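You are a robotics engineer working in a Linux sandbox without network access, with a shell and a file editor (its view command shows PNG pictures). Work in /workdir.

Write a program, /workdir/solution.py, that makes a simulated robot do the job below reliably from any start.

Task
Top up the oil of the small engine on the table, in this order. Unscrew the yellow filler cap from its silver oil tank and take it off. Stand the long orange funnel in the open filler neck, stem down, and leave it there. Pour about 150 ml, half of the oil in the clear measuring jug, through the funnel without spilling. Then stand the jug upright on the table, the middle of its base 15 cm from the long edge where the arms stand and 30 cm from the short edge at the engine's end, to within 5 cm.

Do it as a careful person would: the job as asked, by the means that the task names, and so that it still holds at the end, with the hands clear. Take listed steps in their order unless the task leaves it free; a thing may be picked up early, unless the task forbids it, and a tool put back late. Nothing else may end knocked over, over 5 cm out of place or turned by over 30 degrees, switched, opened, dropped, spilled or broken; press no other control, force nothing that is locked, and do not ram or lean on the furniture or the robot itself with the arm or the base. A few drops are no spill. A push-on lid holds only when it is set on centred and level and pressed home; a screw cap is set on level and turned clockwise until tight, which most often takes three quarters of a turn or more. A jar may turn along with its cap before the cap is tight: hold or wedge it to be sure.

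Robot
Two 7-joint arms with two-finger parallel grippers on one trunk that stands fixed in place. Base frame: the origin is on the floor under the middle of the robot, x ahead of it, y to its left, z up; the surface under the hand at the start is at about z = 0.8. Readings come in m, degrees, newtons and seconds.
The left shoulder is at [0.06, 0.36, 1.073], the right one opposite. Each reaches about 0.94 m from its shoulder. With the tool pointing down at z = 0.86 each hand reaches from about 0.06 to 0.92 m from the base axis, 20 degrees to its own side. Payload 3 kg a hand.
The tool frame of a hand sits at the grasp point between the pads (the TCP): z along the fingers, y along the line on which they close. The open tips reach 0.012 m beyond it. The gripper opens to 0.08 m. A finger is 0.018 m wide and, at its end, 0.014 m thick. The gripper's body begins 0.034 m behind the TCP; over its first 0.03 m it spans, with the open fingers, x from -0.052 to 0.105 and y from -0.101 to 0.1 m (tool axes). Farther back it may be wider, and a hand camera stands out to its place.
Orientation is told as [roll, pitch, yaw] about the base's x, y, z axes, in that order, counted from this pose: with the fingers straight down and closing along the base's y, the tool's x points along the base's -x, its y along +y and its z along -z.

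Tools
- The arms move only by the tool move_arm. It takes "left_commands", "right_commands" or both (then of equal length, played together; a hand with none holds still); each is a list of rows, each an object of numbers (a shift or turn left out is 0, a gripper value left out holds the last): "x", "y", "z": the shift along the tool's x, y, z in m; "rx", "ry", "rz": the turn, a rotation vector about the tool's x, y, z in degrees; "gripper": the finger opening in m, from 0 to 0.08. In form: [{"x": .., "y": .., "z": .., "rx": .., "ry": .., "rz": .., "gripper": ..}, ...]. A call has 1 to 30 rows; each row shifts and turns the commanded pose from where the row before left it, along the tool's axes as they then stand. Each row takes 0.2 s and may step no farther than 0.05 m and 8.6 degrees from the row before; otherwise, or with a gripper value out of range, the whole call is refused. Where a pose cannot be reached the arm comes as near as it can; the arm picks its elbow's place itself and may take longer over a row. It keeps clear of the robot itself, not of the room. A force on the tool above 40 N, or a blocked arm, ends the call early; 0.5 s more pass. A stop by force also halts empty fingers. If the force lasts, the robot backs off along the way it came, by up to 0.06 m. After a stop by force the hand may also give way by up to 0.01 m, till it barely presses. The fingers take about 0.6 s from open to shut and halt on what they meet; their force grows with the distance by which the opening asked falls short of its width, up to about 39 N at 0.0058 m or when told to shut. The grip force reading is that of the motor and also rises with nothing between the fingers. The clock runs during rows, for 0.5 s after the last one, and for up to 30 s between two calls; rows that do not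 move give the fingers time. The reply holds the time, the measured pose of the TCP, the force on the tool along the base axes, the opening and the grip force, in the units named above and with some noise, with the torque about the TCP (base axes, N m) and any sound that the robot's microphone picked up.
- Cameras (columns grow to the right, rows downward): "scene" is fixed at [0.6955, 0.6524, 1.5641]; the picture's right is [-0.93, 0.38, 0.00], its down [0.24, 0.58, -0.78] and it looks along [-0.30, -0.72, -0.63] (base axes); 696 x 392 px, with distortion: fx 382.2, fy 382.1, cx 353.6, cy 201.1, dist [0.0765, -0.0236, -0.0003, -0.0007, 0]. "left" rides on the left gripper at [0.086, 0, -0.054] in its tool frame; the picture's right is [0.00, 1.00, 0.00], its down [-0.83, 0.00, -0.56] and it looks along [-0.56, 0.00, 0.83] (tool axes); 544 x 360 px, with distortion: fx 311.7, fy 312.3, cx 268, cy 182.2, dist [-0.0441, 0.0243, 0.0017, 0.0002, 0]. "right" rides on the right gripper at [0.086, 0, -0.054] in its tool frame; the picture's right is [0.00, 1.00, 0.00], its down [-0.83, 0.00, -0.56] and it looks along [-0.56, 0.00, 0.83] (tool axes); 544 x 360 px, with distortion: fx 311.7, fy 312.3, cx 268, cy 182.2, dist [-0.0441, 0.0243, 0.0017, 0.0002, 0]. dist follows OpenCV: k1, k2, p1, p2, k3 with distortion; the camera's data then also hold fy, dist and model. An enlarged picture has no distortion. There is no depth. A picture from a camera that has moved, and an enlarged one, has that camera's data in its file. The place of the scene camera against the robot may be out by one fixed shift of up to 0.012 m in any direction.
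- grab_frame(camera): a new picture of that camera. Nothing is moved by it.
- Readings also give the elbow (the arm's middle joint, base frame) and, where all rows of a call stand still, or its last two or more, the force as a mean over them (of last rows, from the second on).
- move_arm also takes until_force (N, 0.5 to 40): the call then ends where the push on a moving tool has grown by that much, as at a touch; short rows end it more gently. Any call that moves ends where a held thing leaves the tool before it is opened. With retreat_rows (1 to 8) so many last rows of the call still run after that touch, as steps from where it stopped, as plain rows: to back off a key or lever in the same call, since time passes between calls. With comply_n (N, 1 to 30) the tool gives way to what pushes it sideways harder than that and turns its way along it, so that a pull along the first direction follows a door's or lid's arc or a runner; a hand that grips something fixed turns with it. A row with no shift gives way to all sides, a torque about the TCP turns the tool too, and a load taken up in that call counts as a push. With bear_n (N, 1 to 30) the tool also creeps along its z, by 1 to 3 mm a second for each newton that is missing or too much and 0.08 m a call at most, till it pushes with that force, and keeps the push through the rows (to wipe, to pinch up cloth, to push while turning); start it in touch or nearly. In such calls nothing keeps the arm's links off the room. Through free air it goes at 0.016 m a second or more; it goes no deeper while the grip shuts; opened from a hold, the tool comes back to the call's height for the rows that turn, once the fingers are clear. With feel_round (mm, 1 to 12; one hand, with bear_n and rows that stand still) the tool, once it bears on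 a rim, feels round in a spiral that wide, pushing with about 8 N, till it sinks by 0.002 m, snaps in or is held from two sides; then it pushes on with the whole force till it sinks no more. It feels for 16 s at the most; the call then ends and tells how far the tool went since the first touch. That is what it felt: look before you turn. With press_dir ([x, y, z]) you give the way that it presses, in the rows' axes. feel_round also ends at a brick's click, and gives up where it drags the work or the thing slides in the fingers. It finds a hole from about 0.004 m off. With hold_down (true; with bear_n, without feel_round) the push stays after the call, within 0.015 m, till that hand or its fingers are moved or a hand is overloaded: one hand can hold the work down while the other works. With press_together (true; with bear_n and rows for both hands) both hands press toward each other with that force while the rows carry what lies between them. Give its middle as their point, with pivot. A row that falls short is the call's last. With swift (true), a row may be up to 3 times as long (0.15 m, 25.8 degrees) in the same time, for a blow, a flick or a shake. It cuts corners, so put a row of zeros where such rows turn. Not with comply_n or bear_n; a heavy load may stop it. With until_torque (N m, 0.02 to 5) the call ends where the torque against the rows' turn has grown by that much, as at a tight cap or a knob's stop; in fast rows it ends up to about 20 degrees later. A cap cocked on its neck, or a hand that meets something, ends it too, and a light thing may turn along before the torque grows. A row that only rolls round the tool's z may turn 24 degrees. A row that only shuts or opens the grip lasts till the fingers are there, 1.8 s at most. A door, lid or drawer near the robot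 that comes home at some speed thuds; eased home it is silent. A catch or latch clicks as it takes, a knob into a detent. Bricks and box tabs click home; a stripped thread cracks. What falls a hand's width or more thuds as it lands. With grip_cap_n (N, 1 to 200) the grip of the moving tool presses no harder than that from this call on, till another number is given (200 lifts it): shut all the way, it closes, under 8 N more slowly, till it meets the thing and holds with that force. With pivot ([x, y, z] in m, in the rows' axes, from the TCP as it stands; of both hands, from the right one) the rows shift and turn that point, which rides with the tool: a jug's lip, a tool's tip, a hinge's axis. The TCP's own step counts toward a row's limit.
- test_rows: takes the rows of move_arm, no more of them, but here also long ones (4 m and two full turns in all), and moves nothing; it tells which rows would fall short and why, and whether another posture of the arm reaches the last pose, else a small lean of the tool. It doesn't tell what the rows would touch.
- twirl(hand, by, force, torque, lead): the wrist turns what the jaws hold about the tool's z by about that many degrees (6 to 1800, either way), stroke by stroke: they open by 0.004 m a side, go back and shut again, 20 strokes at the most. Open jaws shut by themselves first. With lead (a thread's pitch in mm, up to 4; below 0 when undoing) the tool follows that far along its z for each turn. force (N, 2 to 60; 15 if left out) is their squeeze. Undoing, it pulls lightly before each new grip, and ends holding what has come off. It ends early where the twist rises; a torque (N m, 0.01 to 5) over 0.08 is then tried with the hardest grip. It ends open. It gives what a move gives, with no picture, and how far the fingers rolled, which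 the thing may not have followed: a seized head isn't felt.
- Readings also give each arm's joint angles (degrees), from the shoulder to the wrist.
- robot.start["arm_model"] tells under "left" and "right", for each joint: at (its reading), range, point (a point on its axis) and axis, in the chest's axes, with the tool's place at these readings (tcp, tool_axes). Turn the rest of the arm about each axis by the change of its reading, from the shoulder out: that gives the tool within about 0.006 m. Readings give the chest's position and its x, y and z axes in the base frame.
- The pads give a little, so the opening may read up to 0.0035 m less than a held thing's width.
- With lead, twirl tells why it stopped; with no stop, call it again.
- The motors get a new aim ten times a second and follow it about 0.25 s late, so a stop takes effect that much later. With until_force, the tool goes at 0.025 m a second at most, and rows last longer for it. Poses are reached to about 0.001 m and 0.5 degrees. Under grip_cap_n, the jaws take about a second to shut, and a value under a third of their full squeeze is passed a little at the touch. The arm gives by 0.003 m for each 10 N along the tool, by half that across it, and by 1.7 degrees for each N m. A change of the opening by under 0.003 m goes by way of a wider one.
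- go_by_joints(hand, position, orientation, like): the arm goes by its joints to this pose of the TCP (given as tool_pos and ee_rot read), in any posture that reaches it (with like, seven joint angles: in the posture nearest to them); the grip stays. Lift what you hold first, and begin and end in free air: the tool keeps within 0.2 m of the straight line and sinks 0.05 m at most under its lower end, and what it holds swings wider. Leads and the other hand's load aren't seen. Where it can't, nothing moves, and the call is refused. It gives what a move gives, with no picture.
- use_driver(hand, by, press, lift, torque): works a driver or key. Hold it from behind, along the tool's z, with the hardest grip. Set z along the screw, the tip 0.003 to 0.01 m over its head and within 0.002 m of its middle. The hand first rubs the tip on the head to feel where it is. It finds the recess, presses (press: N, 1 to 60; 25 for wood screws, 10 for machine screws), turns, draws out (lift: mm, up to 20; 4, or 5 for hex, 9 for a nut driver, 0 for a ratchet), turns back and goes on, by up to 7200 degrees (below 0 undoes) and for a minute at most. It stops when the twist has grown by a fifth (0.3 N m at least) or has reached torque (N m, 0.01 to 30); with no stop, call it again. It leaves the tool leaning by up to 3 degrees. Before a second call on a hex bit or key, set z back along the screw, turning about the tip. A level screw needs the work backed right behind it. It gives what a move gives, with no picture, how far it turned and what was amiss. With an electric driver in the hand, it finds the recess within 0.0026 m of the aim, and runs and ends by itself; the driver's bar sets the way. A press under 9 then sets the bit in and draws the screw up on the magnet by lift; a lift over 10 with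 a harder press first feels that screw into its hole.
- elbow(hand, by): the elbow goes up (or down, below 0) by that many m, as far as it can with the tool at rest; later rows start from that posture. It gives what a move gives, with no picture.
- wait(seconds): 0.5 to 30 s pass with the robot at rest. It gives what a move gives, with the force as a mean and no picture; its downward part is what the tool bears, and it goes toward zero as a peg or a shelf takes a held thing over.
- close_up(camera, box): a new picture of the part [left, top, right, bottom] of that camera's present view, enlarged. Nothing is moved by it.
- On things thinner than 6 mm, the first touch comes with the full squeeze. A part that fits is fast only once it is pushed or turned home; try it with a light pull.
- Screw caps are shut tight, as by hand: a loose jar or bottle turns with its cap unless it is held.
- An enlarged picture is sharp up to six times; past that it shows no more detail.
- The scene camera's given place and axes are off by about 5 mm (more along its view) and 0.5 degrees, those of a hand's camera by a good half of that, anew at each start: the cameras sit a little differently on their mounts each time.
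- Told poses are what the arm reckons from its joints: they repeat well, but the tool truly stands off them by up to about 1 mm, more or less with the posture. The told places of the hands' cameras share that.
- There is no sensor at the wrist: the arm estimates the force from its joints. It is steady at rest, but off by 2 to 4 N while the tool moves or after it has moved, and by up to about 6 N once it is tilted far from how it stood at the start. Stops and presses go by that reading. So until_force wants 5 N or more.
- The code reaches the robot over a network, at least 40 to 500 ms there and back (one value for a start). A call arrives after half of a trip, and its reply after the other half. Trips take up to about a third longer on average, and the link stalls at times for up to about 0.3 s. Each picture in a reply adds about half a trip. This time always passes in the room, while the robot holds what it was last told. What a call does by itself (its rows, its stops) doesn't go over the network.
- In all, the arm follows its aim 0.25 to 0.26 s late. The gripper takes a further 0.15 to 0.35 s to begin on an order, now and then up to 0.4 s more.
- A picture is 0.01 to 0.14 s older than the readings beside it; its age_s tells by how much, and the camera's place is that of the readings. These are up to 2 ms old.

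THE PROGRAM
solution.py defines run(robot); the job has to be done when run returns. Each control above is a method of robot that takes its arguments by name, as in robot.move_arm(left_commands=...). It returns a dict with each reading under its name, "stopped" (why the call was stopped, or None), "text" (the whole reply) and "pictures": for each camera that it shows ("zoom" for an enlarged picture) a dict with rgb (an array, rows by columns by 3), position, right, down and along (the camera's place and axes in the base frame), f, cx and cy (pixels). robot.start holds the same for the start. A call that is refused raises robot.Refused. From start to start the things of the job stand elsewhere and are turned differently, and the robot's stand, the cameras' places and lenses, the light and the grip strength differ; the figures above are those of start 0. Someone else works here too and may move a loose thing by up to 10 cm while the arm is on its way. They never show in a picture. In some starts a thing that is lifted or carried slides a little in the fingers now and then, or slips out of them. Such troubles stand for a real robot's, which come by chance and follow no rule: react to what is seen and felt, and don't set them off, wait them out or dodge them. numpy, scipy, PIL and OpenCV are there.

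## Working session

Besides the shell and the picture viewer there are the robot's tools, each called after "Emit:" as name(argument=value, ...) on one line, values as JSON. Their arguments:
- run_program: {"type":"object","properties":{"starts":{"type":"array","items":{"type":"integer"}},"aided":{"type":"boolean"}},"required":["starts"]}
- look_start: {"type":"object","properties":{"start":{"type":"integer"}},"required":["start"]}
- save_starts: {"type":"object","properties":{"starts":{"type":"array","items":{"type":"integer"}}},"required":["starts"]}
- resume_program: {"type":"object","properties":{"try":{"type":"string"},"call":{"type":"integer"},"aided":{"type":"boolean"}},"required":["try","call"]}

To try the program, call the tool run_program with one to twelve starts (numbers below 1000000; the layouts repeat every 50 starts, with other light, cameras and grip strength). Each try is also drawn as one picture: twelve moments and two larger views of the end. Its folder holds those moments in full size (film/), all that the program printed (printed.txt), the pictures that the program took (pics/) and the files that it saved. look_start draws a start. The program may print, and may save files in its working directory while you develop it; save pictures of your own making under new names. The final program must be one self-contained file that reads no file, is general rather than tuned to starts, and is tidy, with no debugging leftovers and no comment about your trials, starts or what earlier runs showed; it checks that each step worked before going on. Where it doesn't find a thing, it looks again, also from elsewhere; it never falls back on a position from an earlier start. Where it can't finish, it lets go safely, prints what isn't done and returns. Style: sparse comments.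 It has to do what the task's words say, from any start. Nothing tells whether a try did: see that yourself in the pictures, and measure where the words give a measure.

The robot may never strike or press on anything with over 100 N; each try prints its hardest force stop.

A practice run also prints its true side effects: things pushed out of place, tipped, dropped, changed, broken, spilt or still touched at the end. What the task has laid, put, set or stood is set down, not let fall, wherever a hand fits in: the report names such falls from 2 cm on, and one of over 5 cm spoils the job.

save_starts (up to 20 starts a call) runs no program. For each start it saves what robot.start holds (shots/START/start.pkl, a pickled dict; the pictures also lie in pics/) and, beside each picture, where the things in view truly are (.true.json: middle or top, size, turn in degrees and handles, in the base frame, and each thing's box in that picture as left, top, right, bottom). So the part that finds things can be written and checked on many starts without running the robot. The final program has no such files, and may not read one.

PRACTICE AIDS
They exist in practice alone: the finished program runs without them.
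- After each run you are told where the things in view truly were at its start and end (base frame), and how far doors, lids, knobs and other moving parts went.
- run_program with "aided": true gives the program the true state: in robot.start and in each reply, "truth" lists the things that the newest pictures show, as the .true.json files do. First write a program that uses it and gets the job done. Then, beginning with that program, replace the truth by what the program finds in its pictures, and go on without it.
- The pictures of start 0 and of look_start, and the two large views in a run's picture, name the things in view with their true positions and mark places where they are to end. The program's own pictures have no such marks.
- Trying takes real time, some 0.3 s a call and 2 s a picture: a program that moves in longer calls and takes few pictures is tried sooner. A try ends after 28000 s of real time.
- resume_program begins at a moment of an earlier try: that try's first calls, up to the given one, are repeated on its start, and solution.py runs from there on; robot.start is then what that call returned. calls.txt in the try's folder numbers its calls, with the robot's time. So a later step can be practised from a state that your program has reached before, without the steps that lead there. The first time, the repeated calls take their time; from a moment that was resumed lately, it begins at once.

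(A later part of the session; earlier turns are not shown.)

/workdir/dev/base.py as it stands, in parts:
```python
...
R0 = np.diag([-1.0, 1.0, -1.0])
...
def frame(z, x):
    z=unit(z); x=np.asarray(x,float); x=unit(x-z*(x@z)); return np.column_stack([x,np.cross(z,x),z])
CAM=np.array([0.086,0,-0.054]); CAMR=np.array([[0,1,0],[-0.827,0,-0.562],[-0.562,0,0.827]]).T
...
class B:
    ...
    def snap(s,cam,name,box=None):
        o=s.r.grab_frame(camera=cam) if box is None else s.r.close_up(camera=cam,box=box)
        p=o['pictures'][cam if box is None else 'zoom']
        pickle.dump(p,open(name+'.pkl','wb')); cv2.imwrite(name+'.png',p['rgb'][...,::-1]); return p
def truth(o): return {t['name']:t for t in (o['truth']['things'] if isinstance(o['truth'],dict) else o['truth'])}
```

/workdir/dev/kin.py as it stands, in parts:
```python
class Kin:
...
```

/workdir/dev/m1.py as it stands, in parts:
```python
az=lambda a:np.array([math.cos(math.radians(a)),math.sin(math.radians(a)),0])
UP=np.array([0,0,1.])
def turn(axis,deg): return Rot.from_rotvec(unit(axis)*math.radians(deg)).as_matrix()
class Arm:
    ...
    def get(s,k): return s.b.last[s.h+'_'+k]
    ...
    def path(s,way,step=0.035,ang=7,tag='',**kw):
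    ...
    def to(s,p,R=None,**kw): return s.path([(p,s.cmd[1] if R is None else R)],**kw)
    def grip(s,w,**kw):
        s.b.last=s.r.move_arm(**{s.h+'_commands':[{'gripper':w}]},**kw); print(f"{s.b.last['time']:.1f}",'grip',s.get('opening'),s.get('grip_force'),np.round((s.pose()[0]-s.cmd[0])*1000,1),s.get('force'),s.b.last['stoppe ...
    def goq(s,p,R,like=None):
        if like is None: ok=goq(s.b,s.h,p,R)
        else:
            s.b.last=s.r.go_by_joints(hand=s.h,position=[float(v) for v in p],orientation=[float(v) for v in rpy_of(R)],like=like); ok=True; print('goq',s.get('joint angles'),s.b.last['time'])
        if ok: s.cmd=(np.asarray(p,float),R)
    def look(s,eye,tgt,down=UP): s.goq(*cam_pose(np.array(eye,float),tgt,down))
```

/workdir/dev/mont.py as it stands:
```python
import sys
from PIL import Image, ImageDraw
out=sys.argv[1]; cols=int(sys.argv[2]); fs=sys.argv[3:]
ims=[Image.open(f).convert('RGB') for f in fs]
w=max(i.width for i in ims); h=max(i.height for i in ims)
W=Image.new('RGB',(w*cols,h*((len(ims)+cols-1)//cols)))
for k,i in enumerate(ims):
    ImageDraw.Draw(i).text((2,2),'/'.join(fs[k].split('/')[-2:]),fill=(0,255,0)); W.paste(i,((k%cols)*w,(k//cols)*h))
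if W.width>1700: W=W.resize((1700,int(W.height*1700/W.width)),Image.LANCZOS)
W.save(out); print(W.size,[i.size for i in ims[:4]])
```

View /workdir/view/a.png

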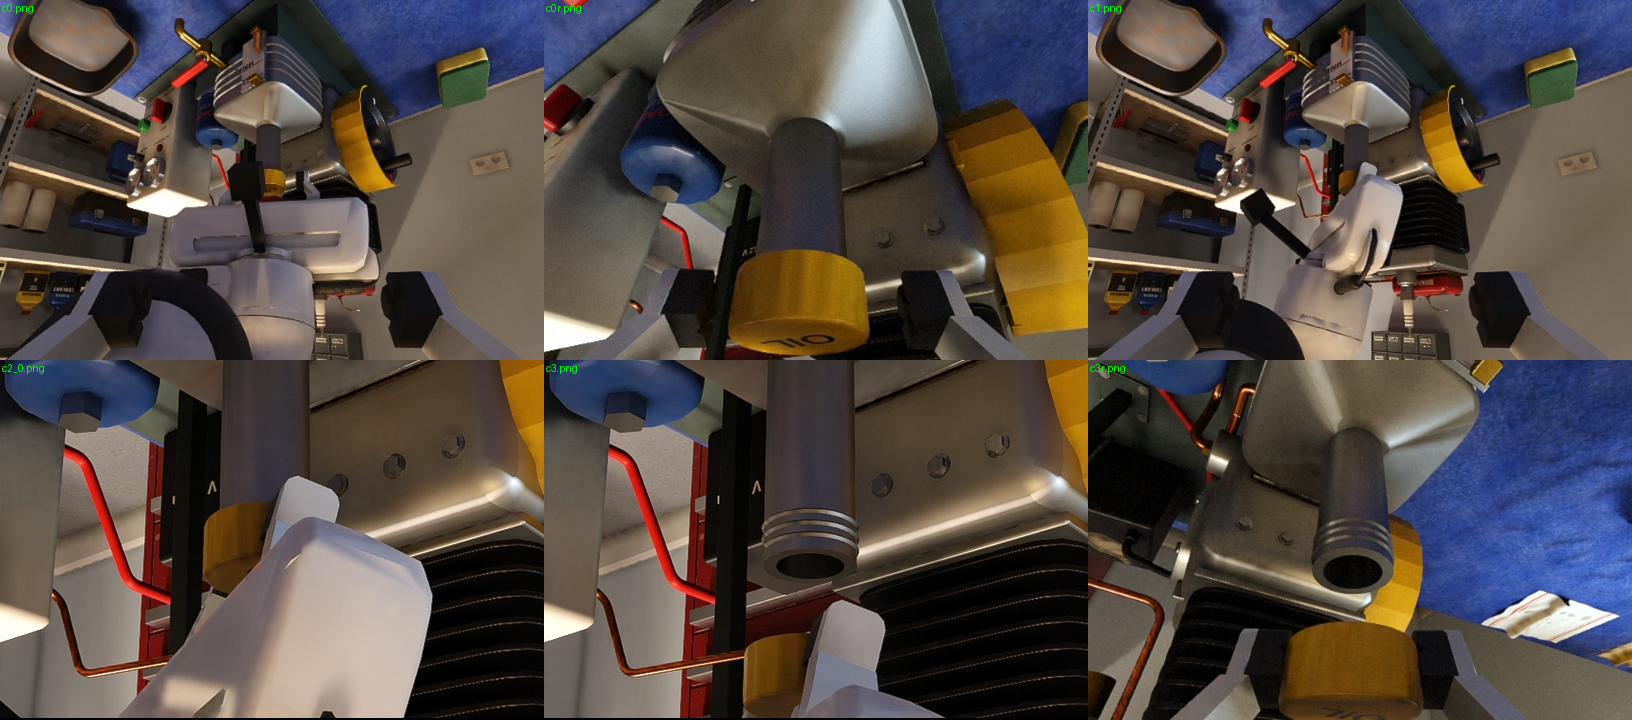

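```bash
cd /workdir; tail -9 runs/007_start0/calls.txt; python3 - <<'E'
import pickle
S=pickle.load(open('/workdir/shots/0/start.pkl','rb'))
open('/workdir/dev/model.py','w').write('MODEL=%r\n'%S['arm_model'])
E
cat > dev/e6.py <<'E'
def run(robot):
    print(robot.start.keys())
    b=B(robot); b.K={h:Kin(MODEL[h],np.array([0,0,1.073])) for h in MODEL}; Rr=Arm(b,'right'); Lf=Arm(b,'left')
    cap=np.array([0.7,-0.17,1.021]); c=cap*[1,1,0]
    park=np.array([0.3,0.55,1.3])
    Lf.to(park,R0)
    spot=c+[-0.17,0.13,0.812]
    Rr.path([(spot+[0,0,0.3],R0),(spot+[0,0,0.02],R0)])
    Rr.to(spot-[0,0,0.01],step=0.003,until_force=6); Rr.grip(0.06); Rr.to(spot+[0,0,0.25])
    print(truth(robot.grab_frame(camera='right')).get('oil filler cap'))
    ax=az(28)*0.989+UP*0.148; tip=np.array([0.584,0.243,0.824])-0.122*ax-0.006*az(118)
    z=turn(ax,20)@np.cross(np.cross(ax,-UP),ax); R=frame(z,-ax); g=tip+0.13*ax
    Rr.to(g-0.2*z,R); b.snap('right','f0'); Rr.to(g-0.07*z); b.snap('right','f1'); Rr.to(g,step=0.01,until_force=10); Rr.grip(0); b.snap('right','f2')
    Rr.to(g-0.05*z,step=0.01); Rr.to(c+[-0.15,0.15,1.2]); b.snap('right','f3')
    print(truth(robot.grab_frame(camera='scene')).get('long funnel'))
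    Ri=frame(az(55),-UP)
    Rr.goq(c+[-0.12,0,1.25],Ri,like=[-18,14,26,122,119,58,-145])
    Rr.to(c+[0,0,1.027+0.13+0.02]); b.snap('right','f4')
    print(truth(robot.grab_frame(camera='scene')).get('long funnel'))
    Lf.look(cap+0.3*az(135)+[0,0,0.15],cap+[0,0,0.04]); b.snap('left','w0'); b.snap('left','w0z',[182,120,362,240])
    Lf.look(cap+0.3*az(85)+[0,0,0.15],cap+[0,0,0.04]); b.snap('left','w1'); b.snap('left','w1z',[182,120,362,240])
    Rr.to(c+[0,0,1.06],step=0.005,until_force=7); b.snap('left','w2')
    Rr.grip(0.07); Rr.to(Rr.cmd[0]-0.09*az(55),step=0.015); b.snap('left','w3'); b.snap('right','w3r')
    print(truth(robot.grab_frame(camera='scene')).get('long funnel'))
    Lf.look(cap+0.3*az(160)+[0,0,0.05],cap+[-0.05,0.03,-0.12]); b.snap('left','g0'); b.snap('left','g0z',[212,130,332,230])
    Lf.to(park,R0)
E
cat dev/base.py dev/kin.py dev/model.py dev/m1.py dev/e6.py > solution.py
```

```text
43 64.2 s move_arm
44 64.2 s close_up
45 64.4 s grab_frame
46 66.1 s move_arm
47 69.8 s move_arm
48 72.2 s move_arm
49 73.4 s move_arm
50 74.9 s move_arm
51 75.0 s grab_frame
```

Emit:
resume_program(try="runs/007_start0", call=46, aided=true)

```text
start 0: the program ran to its end; ended at 123 s after 38 calls; force stops 0; side effects: none; picture: runs/008_start0/film.png
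truly, at the start (base frame, m): engine oil sump middle [0.66, -0.17, 0.94], turned -90.0 degrees; long funnel middle [0.584, 0.243, 0.824], turned 118.0 degrees; oil filler neck top [0.7, -0.17, 0.947], turned -90.0 degrees; measuring jug middle [0.332, 0.111, 0.872], turned 122.0 degrees; table front strip top [0.305, 0.35, 0.8], turned -90.0 degrees; air filter latch middle [0.788, -0.378, 1.131], turned to 0.0 degrees (shut 0.0, open 90.0); oil filler cap middle [0.7, -0.17, 1.021], turned -90.0 degrees; throttle lever middle [0.798, -0.247, 1.127], turned to -0.0 degrees (shut 0.0, open 40.0); sooty spark plug middle [0.799, -0.17, 1.15], turned -90.0 degrees; air filter lid middle [0.831, -0.338, 1.118], turned to -0.0 degrees (shut 0.0, open 105.0); choke lever middle [0.798, -0.265, 1.047], turned to -0.0 degrees (shut 0.0, open 40.0); release button middle [0.653, -0.405, 0.928], slid to -0.0 (shut 0.0, open 0.004); oil drain valve middle [0.608, -0.216, 0.894], turned to 0.0 degrees (shut 0.0, open 90.0); used oil filter middle [0.705, -0.275, 0.896], turned -90.0 degrees; battery master switch middle [0.649, -0.351, 0.865], turned to 0.0 degrees (shut 0.0, open 90.0)
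truly, at the end (base frame, m): engine oil sump middle [0.66, -0.17, 0.94], turned -90.0 degrees; long funnel middle [0.697, -0.164, 1.074], turned 125.0 degrees; oil filler neck top [0.7, -0.17, 0.947], turned -90.0 degrees; measuring jug middle [0.332, 0.111, 0.872], turned 122.0 degrees; table front strip top [0.305, 0.35, 0.8], turned -90.0 degrees; choke lever middle [0.798, -0.265, 1.047], turned to -0.0 degrees (shut 0.0, open 40.0); throttle lever middle [0.798, -0.247, 1.127], turned to -0.0 degrees (shut 0.0, open 40.0); sooty spark plug middle [0.799, -0.17, 1.15], turned -90.0 degrees; oil drain valve middle [0.608, -0.216, 0.894], turned to 0.0 degrees (shut 0.0, open 90.0); compression needle middle [0.654, -0.4, 0.965], turned to -0.0 degrees (shut 0.0, open 270.0); air filter latch middle [0.788, -0.378, 1.131], turned to 0.0 degrees (shut 0.0, open 90.0); used oil filter middle [0.705, -0.275, 0.896], turned -90.0 degrees; air filter lid middle [0.831, -0.338, 1.118], turned to -0.0 degrees (shut 0.0, open 105.0); release button middle [0.653, -0.405, 0.928], slid to -0.0 (shut 0.0, open 0.004); battery master switch middle [0.649, -0.351, 0.865], turned to 0.0 degrees (shut 0.0, open 90.0); crank button middle [0.653, -0.41, 0.864], slid to -0.0 (shut 0.0, open 0.004)
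truly, parts that move: air filter latch turns from 0 (shut) to 90 (open) degrees: 0 at the start, 0 to 0 on the way, 0 at the end; throttle lever turns from 0 (shut) to 40 (open) degrees: -0 at the start, -0 to -0 on the way, -0 at the end; air filter lid turns from 0 (shut) to 105 (open) degrees: -0 at the start, -0 to -0 on the way, -0 at the end; choke lever turns from 0 (shut) to 40 (open) degrees: -0 at the start, -0 to -0 on the way, -0 at the end; release button slides from 0 (shut) to 4 (open) mm: -0 at the start, -0 to -0 on the way, -0 at the end; oil drain valve turns from 0 (shut) to 90 (open) degrees: 0 at the start, 0 to 0 on the way, 0 at the end; battery master switch turns from 0 (shut) to 90 (open) degrees: 0 at the start, 0 to 0 on the way, 0 at the end; flywheel turns from 0 (shut) to 360 (open) degrees: 0 at the start, 0 to 0 on the way, 0 at the end
.0603 stopped in row 7 (right hand): the force on the tool changed by as much as was asked; the commanded pose now lies on the row's line, as far along as the tool got
89.3 grip 0.0299 39.2 [ 0.  -0.1  0. ] [1.8, -1.8, 0.7] 
91.1  right [0.5956 0.2229 0.8707] [-0.1 -0.4 -0.4] 0.4 [25.1, 55.4, 28.1, 74.6, -7.6, 41.1, 15.2] [1.6, -0.2, 0.7] [0.03, -0.01, 0.07] 0.0299 
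94.1  right [ 0.55   -0.0223  1.1984] [ 0.  -2.3 -1.6] 0.4 [-8.2, 0.0, 37.1, 103.2, 21.1, 69.3, -6.8] [2.2, -0.7, -0.5] [0.14, 0.08, 0.11] 0.0299 
{'name': 'long funnel', 'centre': [0.54, -0.02, 1.194], 'size': [0.092, 0.08, 0.242], 'yaw': 118.0, 'tilt': 81, 'foot_top_z': [1.136, 1.252]}
solution.py:128: UserWarning: Gimbal lock detected. Setting third angle to zero since it is not possible to uniquely determine all angles.
  Rr.goq(c+[-0.12,0,1.25],Ri,like=[-18,14,26,122,119,58,-145])
goq [9.6, -20.3, 0.4, 136.7, 113.8, 50.9, -124.8] 98.0
99.6  right [ 0.7001 -0.171   1.1776] [ 0.1 -1.   0.6] 0.2 [8.0, 4.5, -1.1, 119.3, 116.4, 56.5, -131.9] [1.4, -0.4, 1.3] [-0.03, -0.24, 0.26] 0.0299 
{'name': 'long funnel', 'centre': [0.698, -0.163, 1.168], 'size': [0.092, 0.08, 0.242], 'yaw': 125.0, 'tilt': 0, 'foot_top_z': [1.047, 1.289]}
goq left [ 0.5595 -0.0299  1.1774] [-0.     -0.0004  0.0001] want [ 61.  -4. -24. 120.   6.  28. -12.] got [57.1, -3.9, -19.2, 120.3, 6.8, 28.2, -12.4] None 102.5
goq left [0.7175 0.028  1.1772] [ 0.0002  0.0001 -0.0001] want [ 27.  29. -12.  70.  42.  78. -86.] got [25.1, 28.7, -9.4, 69.3, 40.3, 77.4, -85.3] None 105.3
110.5  right [ 0.7001 -0.17    1.0829] [ 0.1  0.  22.9] 0.0 [7.2, 12.5, -1.1, 122.1, 121.6, 62.2, -142.4] [0.9, 0.0, 0.6] [-0.04, -0.12, 0.26] 0.0299 stopped in row 21 (right hand): the force on the tool changed by as much as was asked; the commanded pose now lies on the row's line, as far along as the tool got
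111.9 grip 0.0699 0.2 [0. 0. 0.] [-0.4, -0.3, 0.8] 
113.7  right [ 0.6483 -0.2435  1.0831] [-0.2  0.2  0.2] 0.1 [2.2, 4.5, -5.3, 133.3, 115.0, 69.4, -142.2] [0.2, -2.3, 1.8] [-0.12, -0.23, 0.35] 0.0699 
{'name': 'long funnel', 'centre': [0.697, -0.164, 1.074], 'size': [0.092, 0.08, 0.242], 'yaw': 125.0, 'tilt': 2, 'foot_top_z': [0.951, 1.197]}
goq left [ 0.5134 -0.0973  1.0513] [ 0.0003 -0.0002  0.0002] want [ 53.  10.  -7. 115. -15.  38.  40.] got [57.1, 9.8, -10.8, 115.0, -13.2, 37.9, 38.6] None 117.9
123.0  left [0.2991 0.5505 1.2989] [-0.9  0.5 -1.1] 0.4 [28.5, -58.1, -31.6, 120.3, -28.3, 110.6, -0.6] [1.8, -0.5, 0.6] [-0.05, 0.16, -0.02] 0.08
```

```bash
cd /workdir/runs/008*; pwd; cat printed.txt | cut -c1-260; python3 ../../dev/mont.py ../../view/a.png 3 f0.png f1.png f2.png f4.png w0.png w0z.png w1z.png w2.png w3.png w3r.png g0.png g0z.png
```

```text
/workdir/runs/008_start0
dict_keys(['stopped', 'text', 'time', 'left_tool_pos', 'left_ee_rot', 'left_force', 'left_torque', 'left_opening', 'left_grip_force', 'left_joint angles', 'left_elbow', 'right_tool_pos', 'right_ee_rot', 'right_force', 'right_torque', 'right_opening', 'right_gr
70.6  left [0.2974 0.5493 1.2984] [-2.6 -0.7 -1.6] 0.5 [5.3, -48.9, -23.5, 122.0, -17.7, 103.4, -15.1] [0.0, -0.6, 0.4] [0.03, -0.2, 0.01] 0.08 
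74.0  right [ 0.5283 -0.0392  0.8332] [-1.7  0.8  1.2] 0.4 [13.1, 26.9, 20.6, 122.8, -16.8, 33.1, 45.6] [0.8, -0.6, 1.7] [0.04, -0.04, 0.03] 0.0383 
76.7  right [ 0.5287 -0.0394  0.8127] [-1.3  0.6 10.7] 0.4 [14.1, 29.5, 19.3, 122.3, -18.2, 31.1, 46.5] [-1.0, -0.5, 0.0] [0.09, -0.22, 0.04] 0.0383 stopped in row 10 (right hand): the force on the tool changed by as much as was asked; the commanded pose now l
77.9 grip 0.0603 0.0 [0. 0. 0.] [-0.7, -0.3, -1.0] 
80.1  right [ 0.5292 -0.041   1.0622] [-0.8 -1.   0.2] 0.1 [8.9, 4.4, 25.8, 114.9, -2.0, 61.4, 35.4] [0.4, 0.2, -0.8] [0.02, 0.01, 0.05] 0.0603 
{'name': 'oil filler cap', 'centre': [0.533, -0.041, 0.809], 'size': [0.039, 0.039, 0.018], 'yaw': -118.0, 'tilt': 0, 'foot_top_z': [0.8, 0.818]}
82.2  right [0.6007 0.1682 1.0096] [-0.6 -0.6  0.6] 0.3 [17.0, 38.2, 31.8, 83.1, -2.0, 50.2, 12.7] [3.3, -1.6, -0.8] [0.25, 0.11, 0.14] 0.0603 
84.0  right [0.5963 0.2158 0.8902] [-0.1 -0.2  0.7] 0.3 [23.6, 52.8, 29.0, 76.6, -7.6, 41.8, 15.6] [2.3, -1.0, 1.7] [0.13, 0.06, 0.37] 0.0603 
87.9  right [0.5945 0.2403 0.8284] [ 0.7 -1.1  3.2] 0.4 [28.2, 62.0, 26.7, 68.6, -8.7, 39.9, 15.9] [1.8, -0.5, 0.2] [0.11, -0.05, 0.18] 0.0603 stopped in row 7 (right hand): the force on the tool changed by as much as was asked; the commanded pose now lies on 
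89.3 grip 0.0299 39.2 [ 0.  -0.1  0. ] [1.8, -1.8, 0.7] 
91.1  right [0.5956 0.2229 0.8707] [-0.1 -0.4 -0.4] 0.4 [25.1, 55.4, 28.1, 74.6, -7.6, 41.1, 15.2] [1.6, -0.2, 0.7] [0.03, -0.01, 0.07] 0.0299 
94.1  right [ 0.55   -0.0223  1.1984] [ 0.  -2.3 -1.6] 0.4 [-8.2, 0.0, 37.1, 103.2, 21.1, 69.3, -6.8] [2.2, -0.7, -0.5] [0.14, 0.08, 0.11] 0.0299 
{'name': 'long funnel', 'centre': [0.54, -0.02, 1.194], 'size': [0.092, 0.08, 0.242], 'yaw': 118.0, 'tilt': 81, 'foot_top_z': [1.136, 1.252]}
solution.py:128: UserWarning: Gimbal lock detected. Setting third angle to zero since it is not possible to uniquely determine all angles.
  Rr.goq(c+[-0.12,0,1.25],Ri,like=[-18,14,26,122,119,58,-145])
goq [9.6, -20.3, 0.4, 136.7, 113.8, 50.9, -124.8] 98.0
99.6  right [ 0.7001 -0.171   1.1776] [ 0.1 -1.   0.6] 0.2 [8.0, 4.5, -1.1, 119.3, 116.4, 56.5, -131.9] [1.4, -0.4, 1.3] [-0.03, -0.24, 0.26] 0.0299 
{'name': 'long funnel', 'centre': [0.698, -0.163, 1.168], 'size': [0.092, 0.08, 0.242], 'yaw': 125.0, 'tilt': 0, 'foot_top_z': [1.047, 1.289]}
goq left [ 0.5595 -0.0299  1.1774] [-0.     -0.0004  0.0001] want [ 61.  -4. -24. 120.   6.  28. -12.] got [57.1, -3.9, -19.2, 120.3, 6.8, 28.2, -12.4] None 102.5
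goq left [0.7175 0.028  1.1772] [ 0.0002  0.0001 -0.0001] want [ 27.  29. -12.  70.  42.  78. -86.] got [25.1, 28.7, -9.4, 69.3, 40.3, 77.4, -85.3] None 105.3
110.5  right [ 0.7001 -0.17    1.0829] [ 0.1  0.  22.9] 0.0 [7.2, 12.5, -1.1, 122.1, 121.6, 62.2, -142.4] [0.9, 0.0, 0.6] [-0.04, -0.12, 0.26] 0.0299 stopped in row 21 (right hand): the force on the tool changed by as much as was asked; the commanded pose now 
111.9 grip 0.0699 0.2 [0. 0. 0.] [-0.4, -0.3, 0.8] 
113.7  right [ 0.6483 -0.2435  1.0831] [-0.2  0.2  0.2] 0.1 [2.2, 4.5, -5.3, 133.3, 115.0, 69.4, -142.2] [0.2, -2.3, 1.8] [-0.12, -0.23, 0.35] 0.0699 
{'name': 'long funnel', 'centre': [0.697, -0.164, 1.074], 'size': [0.092, 0.08, 0.242], 'yaw': 125.0, 'tilt': 2, 'foot_top_z': [0.951, 1.197]}
goq left [ 0.5134 -0.0973  1.0513] [ 0.0003 -0.0002  0.0002] want [ 53.  10.  -7. 115. -15.  38.  40.] got [57.1, 9.8, -10.8, 115.0, -13.2, 37.9, 38.6] None 117.9
123.0  left [0.2991 0.5505 1.2989] [-0.9  0.5 -1.1] 0.4 [28.5, -58.1, -31.6, 120.3, -28.3, 110.6, -0.6] [1.8, -0.5, 0.6] [-0.05, 0.16, -0.02] 0.08 
(1632, 1440) [(544, 360), (544, 360), (544, 360), (544, 360)]
```

View /workdir/view/a.png

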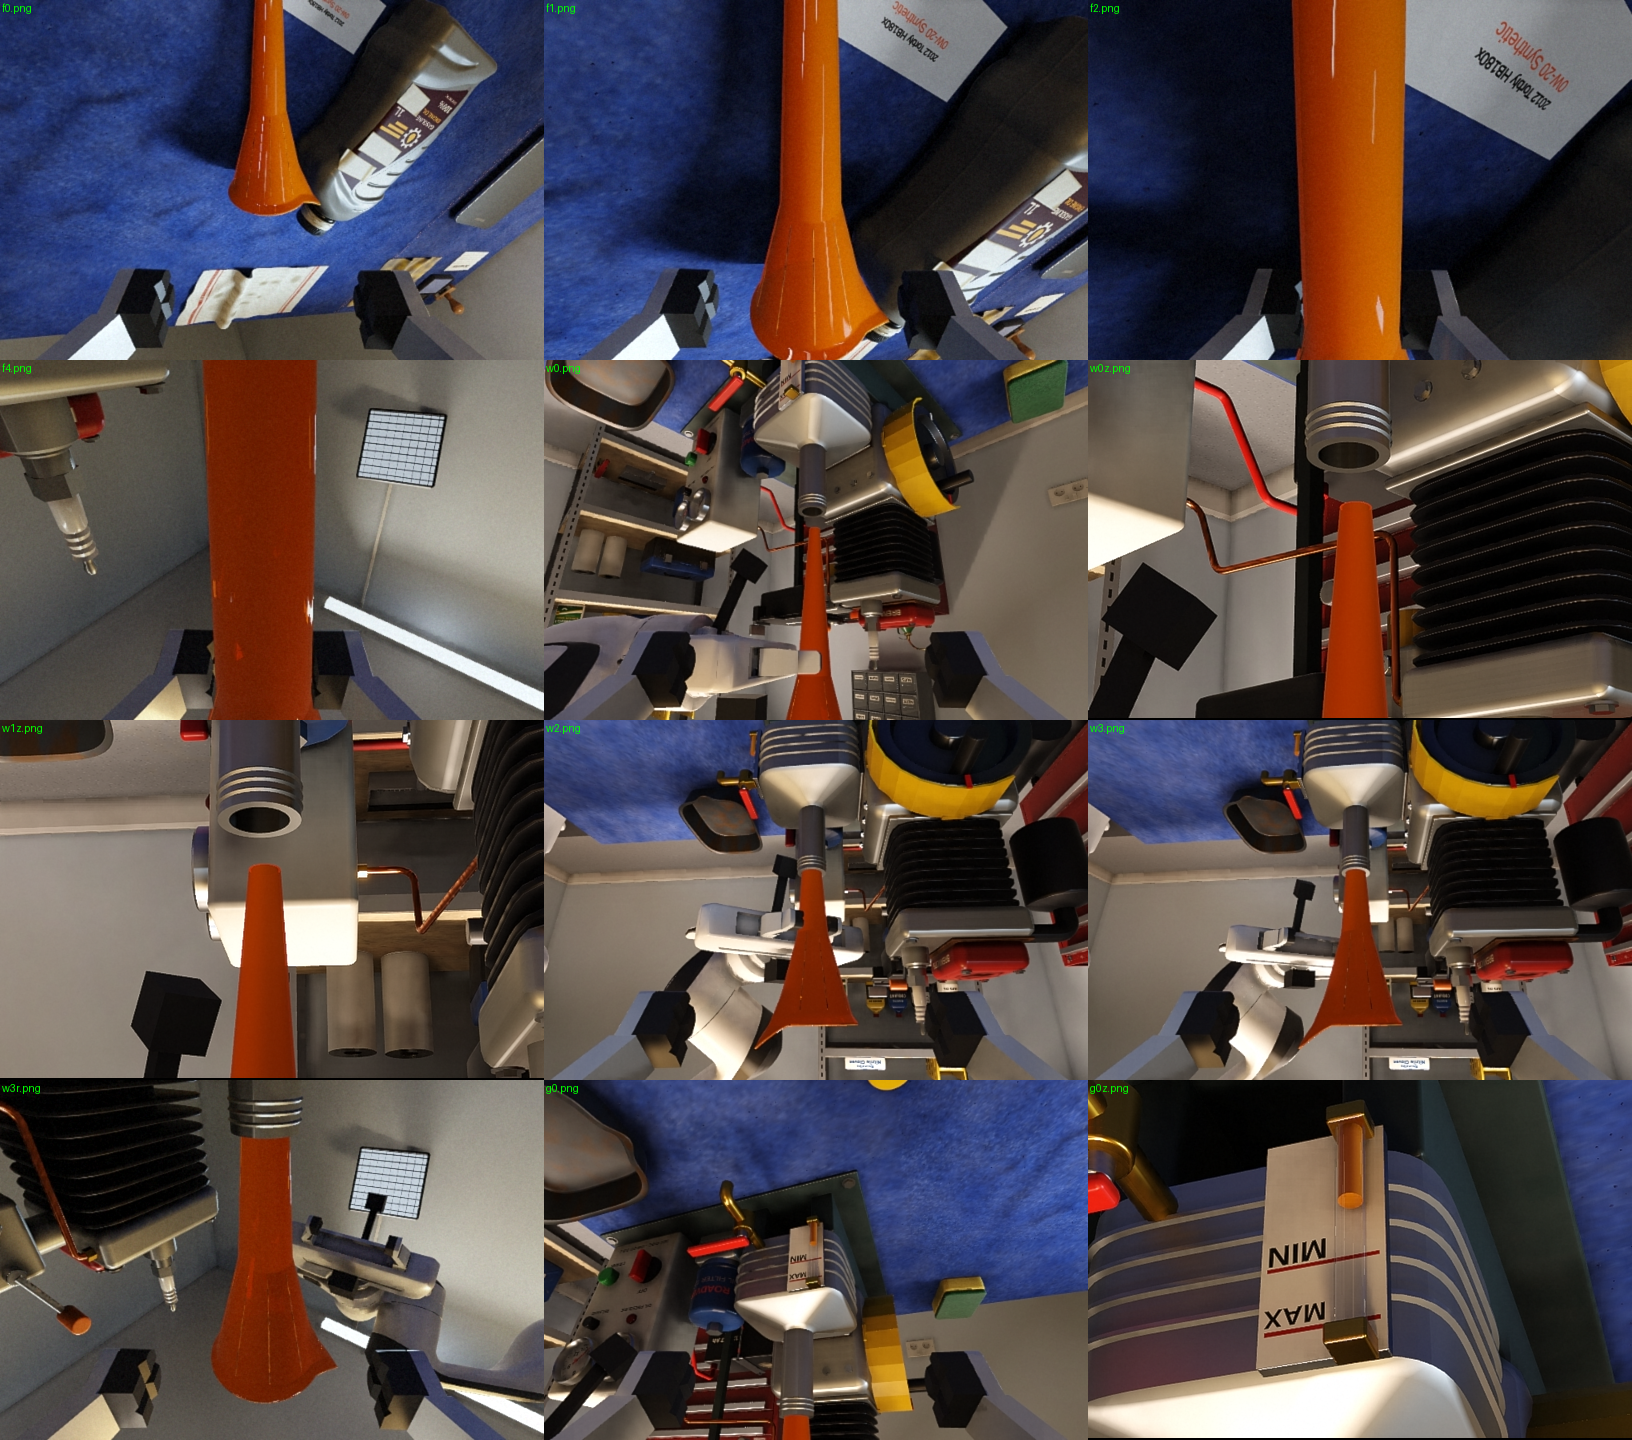

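```bash
cd /workdir; tail -4 runs/008_start0/calls.txt; cat > dev/e7.py <<'E'
def run(robot):
    b=B(robot); b.K={h:Kin(MODEL[h],np.array([0,0,1.073])) for h in MODEL}; Rr=Arm(b,'right'); Lf=Arm(b,'left')
    cap=np.array([0.7,-0.17,1.021]); c=cap*[1,1,0]
    park=np.array([0.3,0.55,1.3])
    def jt(): print('   JUG',truth(robot.grab_frame(camera='scene')).get('measuring jug'))
    Rr.to(Rr.cmd[0]+[-0.1,0,0.15])
    yaw=122; ax=np.array([0.332,0.111,0.8])-0.0155*az(yaw); beta=30
    e=az(yaw+beta); R=frame(-UP,np.cross(UP,e)); R=turn(np.cross(UP,e),3.4)@R; g=ax+0.0565*e+0.128*UP
    Rr.goq(g-0.08*R[:,2],R); Rr.grip(0.035); b.snap('right','j0'); Rr.to(g,step=0.015); Rr.grip(0); b.snap('right','j1')
    Rr.to(g+[0,0,0.1],step=0.015); b.snap('right','j2'); jt()
    a=45; d0=az(yaw); lip0=ax-0.071*d0+0.145*UP
    def pose(lip,a,th):
        T=turn(np.cross(UP,-az(a)),th)@turn(UP,a-yaw); return np.asarray(lip)+T@(g-lip0),T@R
    top=c+[0,0,1.215]
    stage=c+[-0.35,0.1,1.15]
    Rr.path([pose(stage,a,0)],step=0.025,ang=5); b.snap('right','j3'); jt()
    Rr.path([pose(top+0.15*az(135)+[0,0,0.03],a,42),pose(top+[0,0,0.025]+0.01*az(a),a,50)],step=0.015,ang=2.5); jt()
    Lf.look(cap+0.33*az(165)+[0,0,0.0],cap+[-0.03,0.02,-0.02]); b.snap('left','p0'); b.snap('right','p0r')
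    def gauge(n):
        p=b.r.start.get('x'); q,Q=Lf.pose(); eye=q+Q@CAM; v=(Q@CAMR).T@(np.array([0.637,-0.14,0.89])-eye); u=np.array([268,182])+311*v[:2]/v[2]
        o=robot.close_up(camera='left',box=[int(u[0]-68),int(u[1]-45),int(u[0]+68),int(u[1]+45)]); p=o['pictures']['zoom']
        pickle.dump(p,open(n+'.pkl','wb')); cv2.imwrite(n+'.png',p['rgb'][...,::-1]); print(n,o.get('time'),o['text'][:0])
    gauge('g50')
    for th in (56,59,61,63,65,66.5):
        Rr.path([pose(top+0.01*az(a),a,th)],step=0.008,ang=0.7,tag='th%g'%th)
        for i in range(3):
            gauge('g%g_%d'%(th,i)); o=robot.wait(seconds=2.5)
            if i==0: b.snap('left','p%g'%th)
        print(o['text'][-200:].replace('\n',' | ')); jt()
    b.snap('right','p1r')
    Rr.path([pose(top+0.01*az(a)+[0,0,0.02],a,48)],step=0.008,ang=2.5); gauge('gend0'); robot.wait(seconds=5); gauge('gend1')
    Lf.to(park,R0)
    Rr.path([pose(top+0.15*az(135)+[0,0,0.03],a,42),pose(stage,a,0)],step=0.02,ang=4); b.snap('right','j4'); jt()
    goal=np.array([0.325,-0.15,0.945])-0.071*az(a)
    Rr.path([pose(goal+[0,0,0.02],a,0)],step=0.02); Rr.path([pose(goal-[0,0,0.01],a,0)],step=0.003,until_force=8); Rr.grip(0.035); b.snap('right','j5'); Rr.to(Rr.cmd[0]+[0,0,0.15],step=0.02); jt()
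    Lf.look([0.325,0.12,0.95],[0.325,-0.15,0.84]); b.snap('left','lev',[150,100,390,260])
E
cat dev/base.py dev/kin.py dev/model.py dev/m1.py dev/e7.py > solution.py
```

```text
81 117.9 s go_by_joints
82 118.0 s grab_frame
83 118.2 s close_up
84 123.0 s move_arm
```

Emit:
resume_program(try="runs/008_start0", call=84, aided=true)

```text
start 0: the program ran to its end; ended at 251 s after 91 calls; force stops 0; side effects: none; picture: runs/009_start0/film.png
truly, at the start (base frame, m): engine oil sump middle [0.66, -0.17, 0.94], turned -90.0 degrees; long funnel middle [0.584, 0.243, 0.824], turned 118.0 degrees; oil filler neck top [0.7, -0.17, 0.947], turned -90.0 degrees; measuring jug middle [0.332, 0.111, 0.872], turned 122.0 degrees; table front strip top [0.305, 0.35, 0.8], turned -90.0 degrees; air filter latch middle [0.788, -0.378, 1.131], turned to 0.0 degrees (shut 0.0, open 90.0); oil filler cap middle [0.7, -0.17, 1.021], turned -90.0 degrees; throttle lever middle [0.798, -0.247, 1.127], turned to -0.0 degrees (shut 0.0, open 40.0); sooty spark plug middle [0.799, -0.17, 1.15], turned -90.0 degrees; air filter lid middle [0.831, -0.338, 1.118], turned to -0.0 degrees (shut 0.0, open 105.0); choke lever middle [0.798, -0.265, 1.047], turned to -0.0 degrees (shut 0.0, open 40.0); release button middle [0.653, -0.405, 0.928], slid to -0.0 (shut 0.0, open 0.004); oil drain valve middle [0.608, -0.216, 0.894], turned to 0.0 degrees (shut 0.0, open 90.0); used oil filter middle [0.705, -0.275, 0.896], turned -90.0 degrees; battery master switch middle [0.649, -0.351, 0.865], turned to 0.0 degrees (shut 0.0, open 90.0)
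truly, at the end (base frame, m): engine oil sump middle [0.66, -0.17, 0.94], turned -90.0 degrees; long funnel middle [0.697, -0.164, 1.074], turned 125.0 degrees; oil filler neck top [0.7, -0.17, 0.947], turned -90.0 degrees; measuring jug middle [0.336, -0.14, 0.872], turned 41.0 degrees; table front strip top [0.305, 0.35, 0.8], turned -90.0 degrees; oil filler cap middle [0.533, -0.041, 0.809], turned -118.0 degrees; oil type note middle [0.511, 0.266, 0.8], its own corners [[0.489, 0.314, 0.8], [0.488, 0.218, 0.802], [0.533, 0.218, 0.8], [0.534, 0.313, 0.8]], 100% lying open; oil drain valve middle [0.608, -0.216, 0.894], turned to 0.0 degrees (shut 0.0, open 90.0); short tape strip middle [0.537, 0.34, 0.868], turned -93.0 degrees; oil drain pan middle [0.515, -0.36, 0.821], turned -90.0 degrees; oil pressure needle middle [0.654, -0.346, 0.965], turned to -0.0 degrees (shut 0.0, open 270.0); long tape strip middle [0.588, 0.348, 0.868], turned -93.0 degrees; kinked tape strip middle [0.612, 0.338, 0.867], turned -93.0 degrees; taped engine oil bottle middle [0.595, 0.367, 0.835], turned -93.0 degrees; used oil filter middle [0.705, -0.275, 0.896], turned -90.0 degrees
truly, parts that move: air filter latch turns from 0 (shut) to 90 (open) degrees: 0 at the start, 0 to 0 on the way, 0 at the end; throttle lever turns from 0 (shut) to 40 (open) degrees: -0 at the start, -0 to -0 on the way, -0 at the end; air filter lid turns from 0 (shut) to 105 (open) degrees: -0 at the start, -0 to -0 on the way, -0 at the end; choke lever turns from 0 (shut) to 40 (open) degrees: -0 at the start, -0 to -0 on the way, -0 at the end; release button slides from 0 (shut) to 4 (open) mm: -0 at the start, -0 to -0 on the way, -0 at the end; oil drain valve turns from 0 (shut) to 90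 (open) degrees: 0 at the start, 0 to 0 on the way, 0 at the end; battery master switch turns from 0 (shut) to 90 (open) degrees: 0 at the start, 0 to 0 on the way, 0 at the end; flywheel turns from 0 (shut) to 360 (open) degrees: 0 at the start, 0 to 0 on the way, 0 at the end
0.0, -0.0001], [0.0, 1.0, 0.0], [0.0001, 0.0, 1.0]]
   JUG {'name': 'measuring jug', 'centre': [0.778, -0.09, 1.262], 'size': [0.173, 0.12, 0.145], 'yaw': 36.0, 'tilt': 66, 'foot_top_z': [1.15, 1.374], 'handles': [[0.801, -0.075, 1.338]]}
210.1 th66.5 right [ 0.7326 -0.0969  1.3196] [0.7 1.2 1.4] 0.4 [-90.9, -22.5, 97.2, 95.2, 80.7, 42.1, -11.3] [0.6, -0.7, -2.9] [0.02, -0.01, 0.02] 0.0029 
g66.5_0 None 
g66.5_1 None 
g66.5_2 None 
ngles: [-90.9, -22.5, 97.2, 95.2, 80.7, 42.1, -11.3] | right_elbow: [0.1439, -0.2311, 1.3611] | chest position: [0.0002, 0.0, 1.0729] | chest axes: [[1.0, 0.0, -0.0001], [0.0, 1.0, 0.0], [0.0001, 0.0, 1.0]]
   JUG {'name': 'measuring jug', 'centre': [0.778, -0.091, 1.265], 'size': [0.173, 0.12, 0.145], 'yaw': 36.0, 'tilt': 67, 'foot_top_z': [1.154, 1.376], 'handles': [[0.799, -0.077, 1.342]]}
222.5  right [ 0.7531 -0.0769  1.3143] [0.3 0.4 1.5] 0.5 [-106.3, -34.3, 101.2, 77.7, 67.2, 61.9, 7.7] [-1.0, -1.7, -3.5] [-0.03, -0.14, 0.07] 0.0029 
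gend0 None 
gend1 None 
233.2  left [0.2989 0.5497 1.2998] [-1.1 -0.3 -0.2] 0.3 [52.7, -71.6, -33.2, 117.5, -38.7, 123.6, 16.9] [0.6, 0.1, 1.3] [-0.08, -0.04, -0.01] 0.08 
238.4  right [0.4151 0.0357 1.1346] [0.3 0.9 1.6] 0.6 [-48.5, -45.6, 75.2, 109.8, 41.1, 87.5, 32.0] [0.6, 0.3, -1.8] [0.17, -0.11, 0.02] 0.0029 
   JUG {'name': 'measuring jug', 'centre': [0.411, -0.009, 1.079], 'size': [0.173, 0.12, 0.145], 'yaw': 42.0, 'tilt': 1, 'foot_top_z': [1.004, 1.153], 'handles': [[0.471, 0.045, 1.088]]}
241.8  right [ 0.3403 -0.0956  0.9493] [ 0.7 -0.2  1.3] 0.1 [-30.0, -53.7, 75.2, 150.4, 55.4, 66.6, 18.0] [2.5, -1.0, -0.9] [0.23, 0.18, -0.06] 0.0029 
244.4  right [ 0.3405 -0.0948  0.928 ] [ 0.9  0.6 10. ] 0.1 [-31.8, -52.1, 79.2, 150.8, 57.4, 63.5, 17.6] [-0.4, 0.8, -0.7] [0.12, -0.25, 0.0] 0.0029 stopped in row 10 (right hand): the force on the tool changed by as much as was asked; the commanded pose now lies on the row's line, as far along as the tool got
245.8 grip 0.0348 0.1 [0. 0. 0.] [-0.5, 1.3, 0.7] 
248.2  right [ 0.3405 -0.095   1.0783] [ 0.  -0.2  0.3] 0.2 [-26.5, -56.9, 57.3, 141.0, 42.2, 83.3, 21.2] [1.6, 1.0, 2.5] [-0.06, 0.01, -0.03] 0.0348 
   JUG {'name': 'measuring jug', 'centre': [0.336, -0.14, 0.872], 'size': [0.173, 0.12, 0.145], 'yaw': 41.0, 'tilt': 0, 'foot_top_z': [0.8, 0.945], 'handles': [[0.396, -0.087, 0.88]]}
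goq left [0.3244 0.0183 0.9525] [-0.0006 -0.0002 -0.0002] want [119. -77. -89. 156. -87.  45.   6.] got [119.0, -73.4, -89.2, 156.0, -86.2, 41.8, 6.2] None 251.2
```

```bash
cd /workdir/runs/009*; pwd; cat printed.txt | cut -c1-230; ls *.png
```

```text
/workdir/runs/009_start0
124.8  right [ 0.548  -0.2438  1.2325] [-0.3 -0.1 -0.1] 0.2 [2.3, -26.7, -3.5, 145.1, 106.5, 59.5, -123.2] [2.1, 1.0, 0.4] [0.0, -0.23, 0.21] 0.0699 
goq right [0.2862 0.1264 1.0076] [ 0.0001 -0.0002 -0.0003] want [-32. -41.  89. 123.  43.  65. -26.] got [-31.7, -39.3, 89.4, 123.1, 40.7, 63.8, -25.0] None 128.3
129.5 grip 0.0348 0.0 [-0.   0.3 -0.3] [1.5, -1.4, 2.0] 
131.5  right [0.2903 0.1246 0.9281] [-0.   0.2  0.1] 0.1 [-39.9, -41.0, 101.8, 126.0, 46.7, 54.7, -28.1] [1.0, -0.7, 1.2] [0.1, -0.01, 0.05] 0.0348 
132.9 grip 0.0029 38.7 [-0.1  0.6  0.3] [1.0, 0.8, 1.1] 
135.1  right [0.2899 0.1243 1.0284] [-0.4 -0.1  0.4] 0.3 [-30.6, -37.7, 86.9, 121.9, 38.5, 65.7, -24.4] [0.2, -1.6, -4.8] [0.33, -0.01, -0.01] 0.0029 
   JUG {'name': 'measuring jug', 'centre': [0.332, 0.109, 0.972], 'size': [0.173, 0.12, 0.145], 'yaw': 118.0, 'tilt': 1, 'foot_top_z': [0.898, 1.046], 'handles': [[0.294, 0.18, 0.981]]}
139.2  right [0.4145 0.0355 1.1334] [-0.3  0.7  0.4] 0.4 [-49.1, -46.7, 75.2, 109.6, 41.8, 88.4, 31.7] [1.3, 0.0, -3.8] [0.25, -0.11, -0.06] 0.0029 
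   JUG {'name': 'measuring jug', 'centre': [0.41, -0.009, 1.078], 'size': [0.173, 0.12, 0.145], 'yaw': 41.0, 'tilt': 1, 'foot_top_z': [1.004, 1.152], 'handles': [[0.47, 0.044, 1.086]]}
147.0  right [ 0.7506 -0.0777  1.3211] [-0.2  1.5  0.2] 0.2 [-105.1, -32.6, 101.5, 78.9, 66.5, 59.8, 7.5] [2.9, -2.2, -2.6] [0.1, 0.35, 0.26] 0.0029 
   JUG {'name': 'measuring jug', 'centre': [0.784, -0.085, 1.258], 'size': [0.173, 0.12, 0.145], 'yaw': 39.0, 'tilt': 50, 'foot_top_z': [1.142, 1.373], 'handles': [[0.82, -0.056, 1.324]]}
goq left [ 0.4744 -0.1057  1.0554] [-0. -0. -0.] want [ 78.   5. -28. 126. -79.  27. 105.] got [69.0, 4.2, -18.9, 125.7, -79.6, 28.0, 104.6] None 150.4
g50 None 
153.3 th56 right [ 0.7442 -0.0843  1.3054] [-0.3  1.3  0.5] 0.5 [-99.0, -28.8, 100.5, 87.8, 71.3, 51.4, 0.2] [1.2, -2.1, -4.7] [0.17, 0.1, 0.22] 0.0029 
g56_0 None 
g56_1 None 
g56_2 None 
nt angles: [-99.1, -28.8, 100.6, 87.8, 71.3, 51.4, 0.2] | right_elbow: [0.166, -0.209, 1.343] | chest position: [0.0002, 0.0, 1.0729] | chest axes: [[1.0, 0.0, -0.0001], [0.0, 1.0, 0.0], [0.0001, 0.0, 1.0]]
   JUG {'name': 'measuring jug', 'centre': [0.782, -0.086, 1.245], 'size': [0.173, 0.12, 0.145], 'yaw': 38.0, 'tilt': 56, 'foot_top_z': [1.129, 1.36], 'handles': [[0.813, -0.063, 1.315]]}
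165.0 th59 right [ 0.7415 -0.0879  1.3098] [0.4 1.1 0.8] 0.4 [-96.6, -27.8, 98.8, 90.0, 74.8, 49.2, -3.0] [2.2, -1.0, -4.2] [-0.05, 0.21, 0.17] 0.0029 
g59_0 None 
g59_1 None 
g59_2 None 
t angles: [-96.6, -27.8, 98.8, 90.0, 74.8, 49.2, -3.1] | right_elbow: [0.1591, -0.212, 1.347] | chest position: [0.0002, 0.0, 1.0729] | chest axes: [[1.0, 0.0, -0.0001], [0.0, 1.0, 0.0], [0.0001, 0.0, 1.0]]
   JUG {'name': 'measuring jug', 'centre': [0.781, -0.087, 1.251], 'size': [0.173, 0.12, 0.145], 'yaw': 38.0, 'tilt': 59, 'foot_top_z': [1.136, 1.365], 'handles': [[0.81, -0.067, 1.323]]}
176.3 th61 right [ 0.7392 -0.0906  1.3124] [0.5 0.7 0.7] 0.5 [-95.1, -26.5, 98.4, 91.5, 76.1, 47.4, -4.9] [2.2, -0.8, -1.2] [-0.05, 0.36, 0.22] 0.0029 
g61_0 None 
g61_1 None 
g61_2 None 
nt angles: [-95.1, -26.5, 98.4, 91.5, 76.1, 47.4, -4.9] | right_elbow: [0.155, -0.2161, 1.35] | chest position: [0.0002, 0.0, 1.0729] | chest axes: [[1.0, 0.0, -0.0001], [0.0, 1.0, 0.0], [0.0001, 0.0, 1.0]]
   JUG {'name': 'measuring jug', 'centre': [0.78, -0.089, 1.254], 'size': [0.173, 0.12, 0.145], 'yaw': 37.0, 'tilt': 61, 'foot_top_z': [1.14, 1.368], 'handles': [[0.807, -0.07, 1.328]]}
187.5 th63 right [ 0.7367 -0.0927  1.3144] [0.4 1.  0.3] 0.4 [-93.5, -25.0, 98.0, 93.0, 77.8, 45.3, -7.1] [0.4, -0.9, -3.0] [0.0, 0.13, 0.04] 0.0029 
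g63_0 None 
g63_1 None 
g63_2 None 
t angles: [-93.5, -25.0, 98.0, 93.0, 77.8, 45.3, -7.2] | right_elbow: [0.15, -0.2209, 1.3539] | chest position: [0.0002, 0.0, 1.0729] | chest axes: [[1.0, 0.0, -0.0001], [0.0, 1.0, 0.0], [0.0001, 0.0, 1.0]]
   JUG {'name': 'measuring jug', 'centre': [0.779, -0.089, 1.258], 'size': [0.173, 0.12, 0.145], 'yaw': 37.0, 'tilt': 63, 'foot_top_z': [1.144, 1.371], 'handles': [[0.804, -0.072, 1.332]]}
198.8 th65 right [ 0.7345 -0.0952  1.3171] [0.7 1.  0.6] 0.4 [-92.1, -23.7, 97.6, 94.2, 79.3, 43.6, -9.2] [0.4, -1.4, -2.0] [-0.1, 0.14, 0.16] 0.0029 
g65_0 None 
g65_1 None 
g65_2 None 
 angles: [-91.8, -23.5, 97.5, 94.5, 79.7, 43.1, -9.8] | right_elbow: [0.1458, -0.2269, 1.359] | chest position: [0.0002, 0.0, 1.0729] | chest axes: [[1.0, 0.0, -0.0001], [0.0, 1.0, 0.0], [0.0001, 0.0, 1.0]]
   JUG {'name': 'measuring jug', 'centre': [0.778, -0.09, 1.262], 'size': [0.173, 0.12, 0.145], 'yaw': 36.0, 'tilt': 66, 'foot_top_z': [1.15, 1.374], 'handles': [[0.801, -0.075, 1.338]]}
210.1 th66.5 right [ 0.7326 -0.0969  1.3196] [0.7 1.2 1.4] 0.4 [-90.9, -22.5, 97.2, 95.2, 80.7, 42.1, -11.3] [0.6, -0.7, -2.9] [0.02, -0.01, 0.02] 0.0029 
g66.5_0 None 
g66.5_1 None 
g66.5_2 None 
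ngles: [-90.9, -22.5, 97.2, 95.2, 80.7, 42.1, -11.3] | right_elbow: [0.1439, -0.2311, 1.3611] | chest position: [0.0002, 0.0, 1.0729] | chest axes: [[1.0, 0.0, -0.0001], [0.0, 1.0, 0.0], [0.0001, 0.0, 1.0]]
   JUG {'name': 'measuring jug', 'centre': [0.778, -0.091, 1.265], 'size': [0.173, 0.12, 0.145], 'yaw': 36.0, 'tilt': 67, 'foot_top_z': [1.154, 1.376], 'handles': [[0.799, -0.077, 1.342]]}
222.5  right [ 0.7531 -0.0769  1.3143] [0.3 0.4 1.5] 0.5 [-106.3, -34.3, 101.2, 77.7, 67.2, 61.9, 7.7] [-1.0, -1.7, -3.5] [-0.03, -0.14, 0.07] 0.0029 
gend0 None 
gend1 None 
233.2  left [0.2989 0.5497 1.2998] [-1.1 -0.3 -0.2] 0.3 [52.7, -71.6, -33.2, 117.5, -38.7, 123.6, 16.9] [0.6, 0.1, 1.3] [-0.08, -0.04, -0.01] 0.08 
238.4  right [0.4151 0.0357 1.1346] [0.3 0.9 1.6] 0.6 [-48.5, -45.6, 75.2, 109.8, 41.1, 87.5, 32.0] [0.6, 0.3, -1.8] [0.17, -0.11, 0.02] 0.0029 
   JUG {'name': 'measuring jug', 'centre': [0.411, -0.009, 1.079], 'size': [0.173, 0.12, 0.145], 'yaw': 42.0, 'tilt': 1, 'foot_top_z': [1.004, 1.153], 'handles': [[0.471, 0.045, 1.088]]}
241.8  right [ 0.3403 -0.0956  0.9493] [ 0.7 -0.2  1.3] 0.1 [-30.0, -53.7, 75.2, 150.4, 55.4, 66.6, 18.0] [2.5, -1.0, -0.9] [0.23, 0.18, -0.06] 0.0029 
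244.4  right [ 0.3405 -0.0948  0.928 ] [ 0.9  0.6 10. ] 0.1 [-31.8, -52.1, 79.2, 150.8, 57.4, 63.5, 17.6] [-0.4, 0.8, -0.7] [0.12, -0.25, 0.0] 0.0029 stopped in row 10 (right hand): the force on the tool changed by as much as was 
245.8 grip 0.0348 0.1 [0. 0. 0.] [-0.5, 1.3, 0.7] 
248.2  right [ 0.3405 -0.095   1.0783] [ 0.  -0.2  0.3] 0.2 [-26.5, -56.9, 57.3, 141.0, 42.2, 83.3, 21.2] [1.6, 1.0, 2.5] [-0.06, 0.01, -0.03] 0.0348 
   JUG {'name': 'measuring jug', 'centre': [0.336, -0.14, 0.872], 'size': [0.173, 0.12, 0.145], 'yaw': 41.0, 'tilt': 0, 'foot_top_z': [0.8, 0.945], 'handles': [[0.396, -0.087, 0.88]]}
goq left [0.3244 0.0183 0.9525] [-0.0006 -0.0002 -0.0002] want [119. -77. -89. 156. -87.  45.   6.] got [119.0, -73.4, -89.2, 156.0, -86.2, 41.8, 6.2] None 251.2
film.png
g50.png
g56_0.png
g56_1.png
g56_2.png
g59_0.png
g59_1.png
g59_2.png
g61_0.png
g61_1.png
g61_2.png
g63_0.png
g63_1.png
g63_2.png
g65_0.png
g65_1.png
g65_2.png
g66.5_0.png
g66.5_1.png
g66.5_2.png
gend0.png
gend1.png
j0.png
j1.png
j2.png
j3.png
j4.png
j5.png
lev.png
p0.png
p0r.png
p1r.png
p56.png
p59.png
p61.png
p63.png
p65.png
p66.5.png
```

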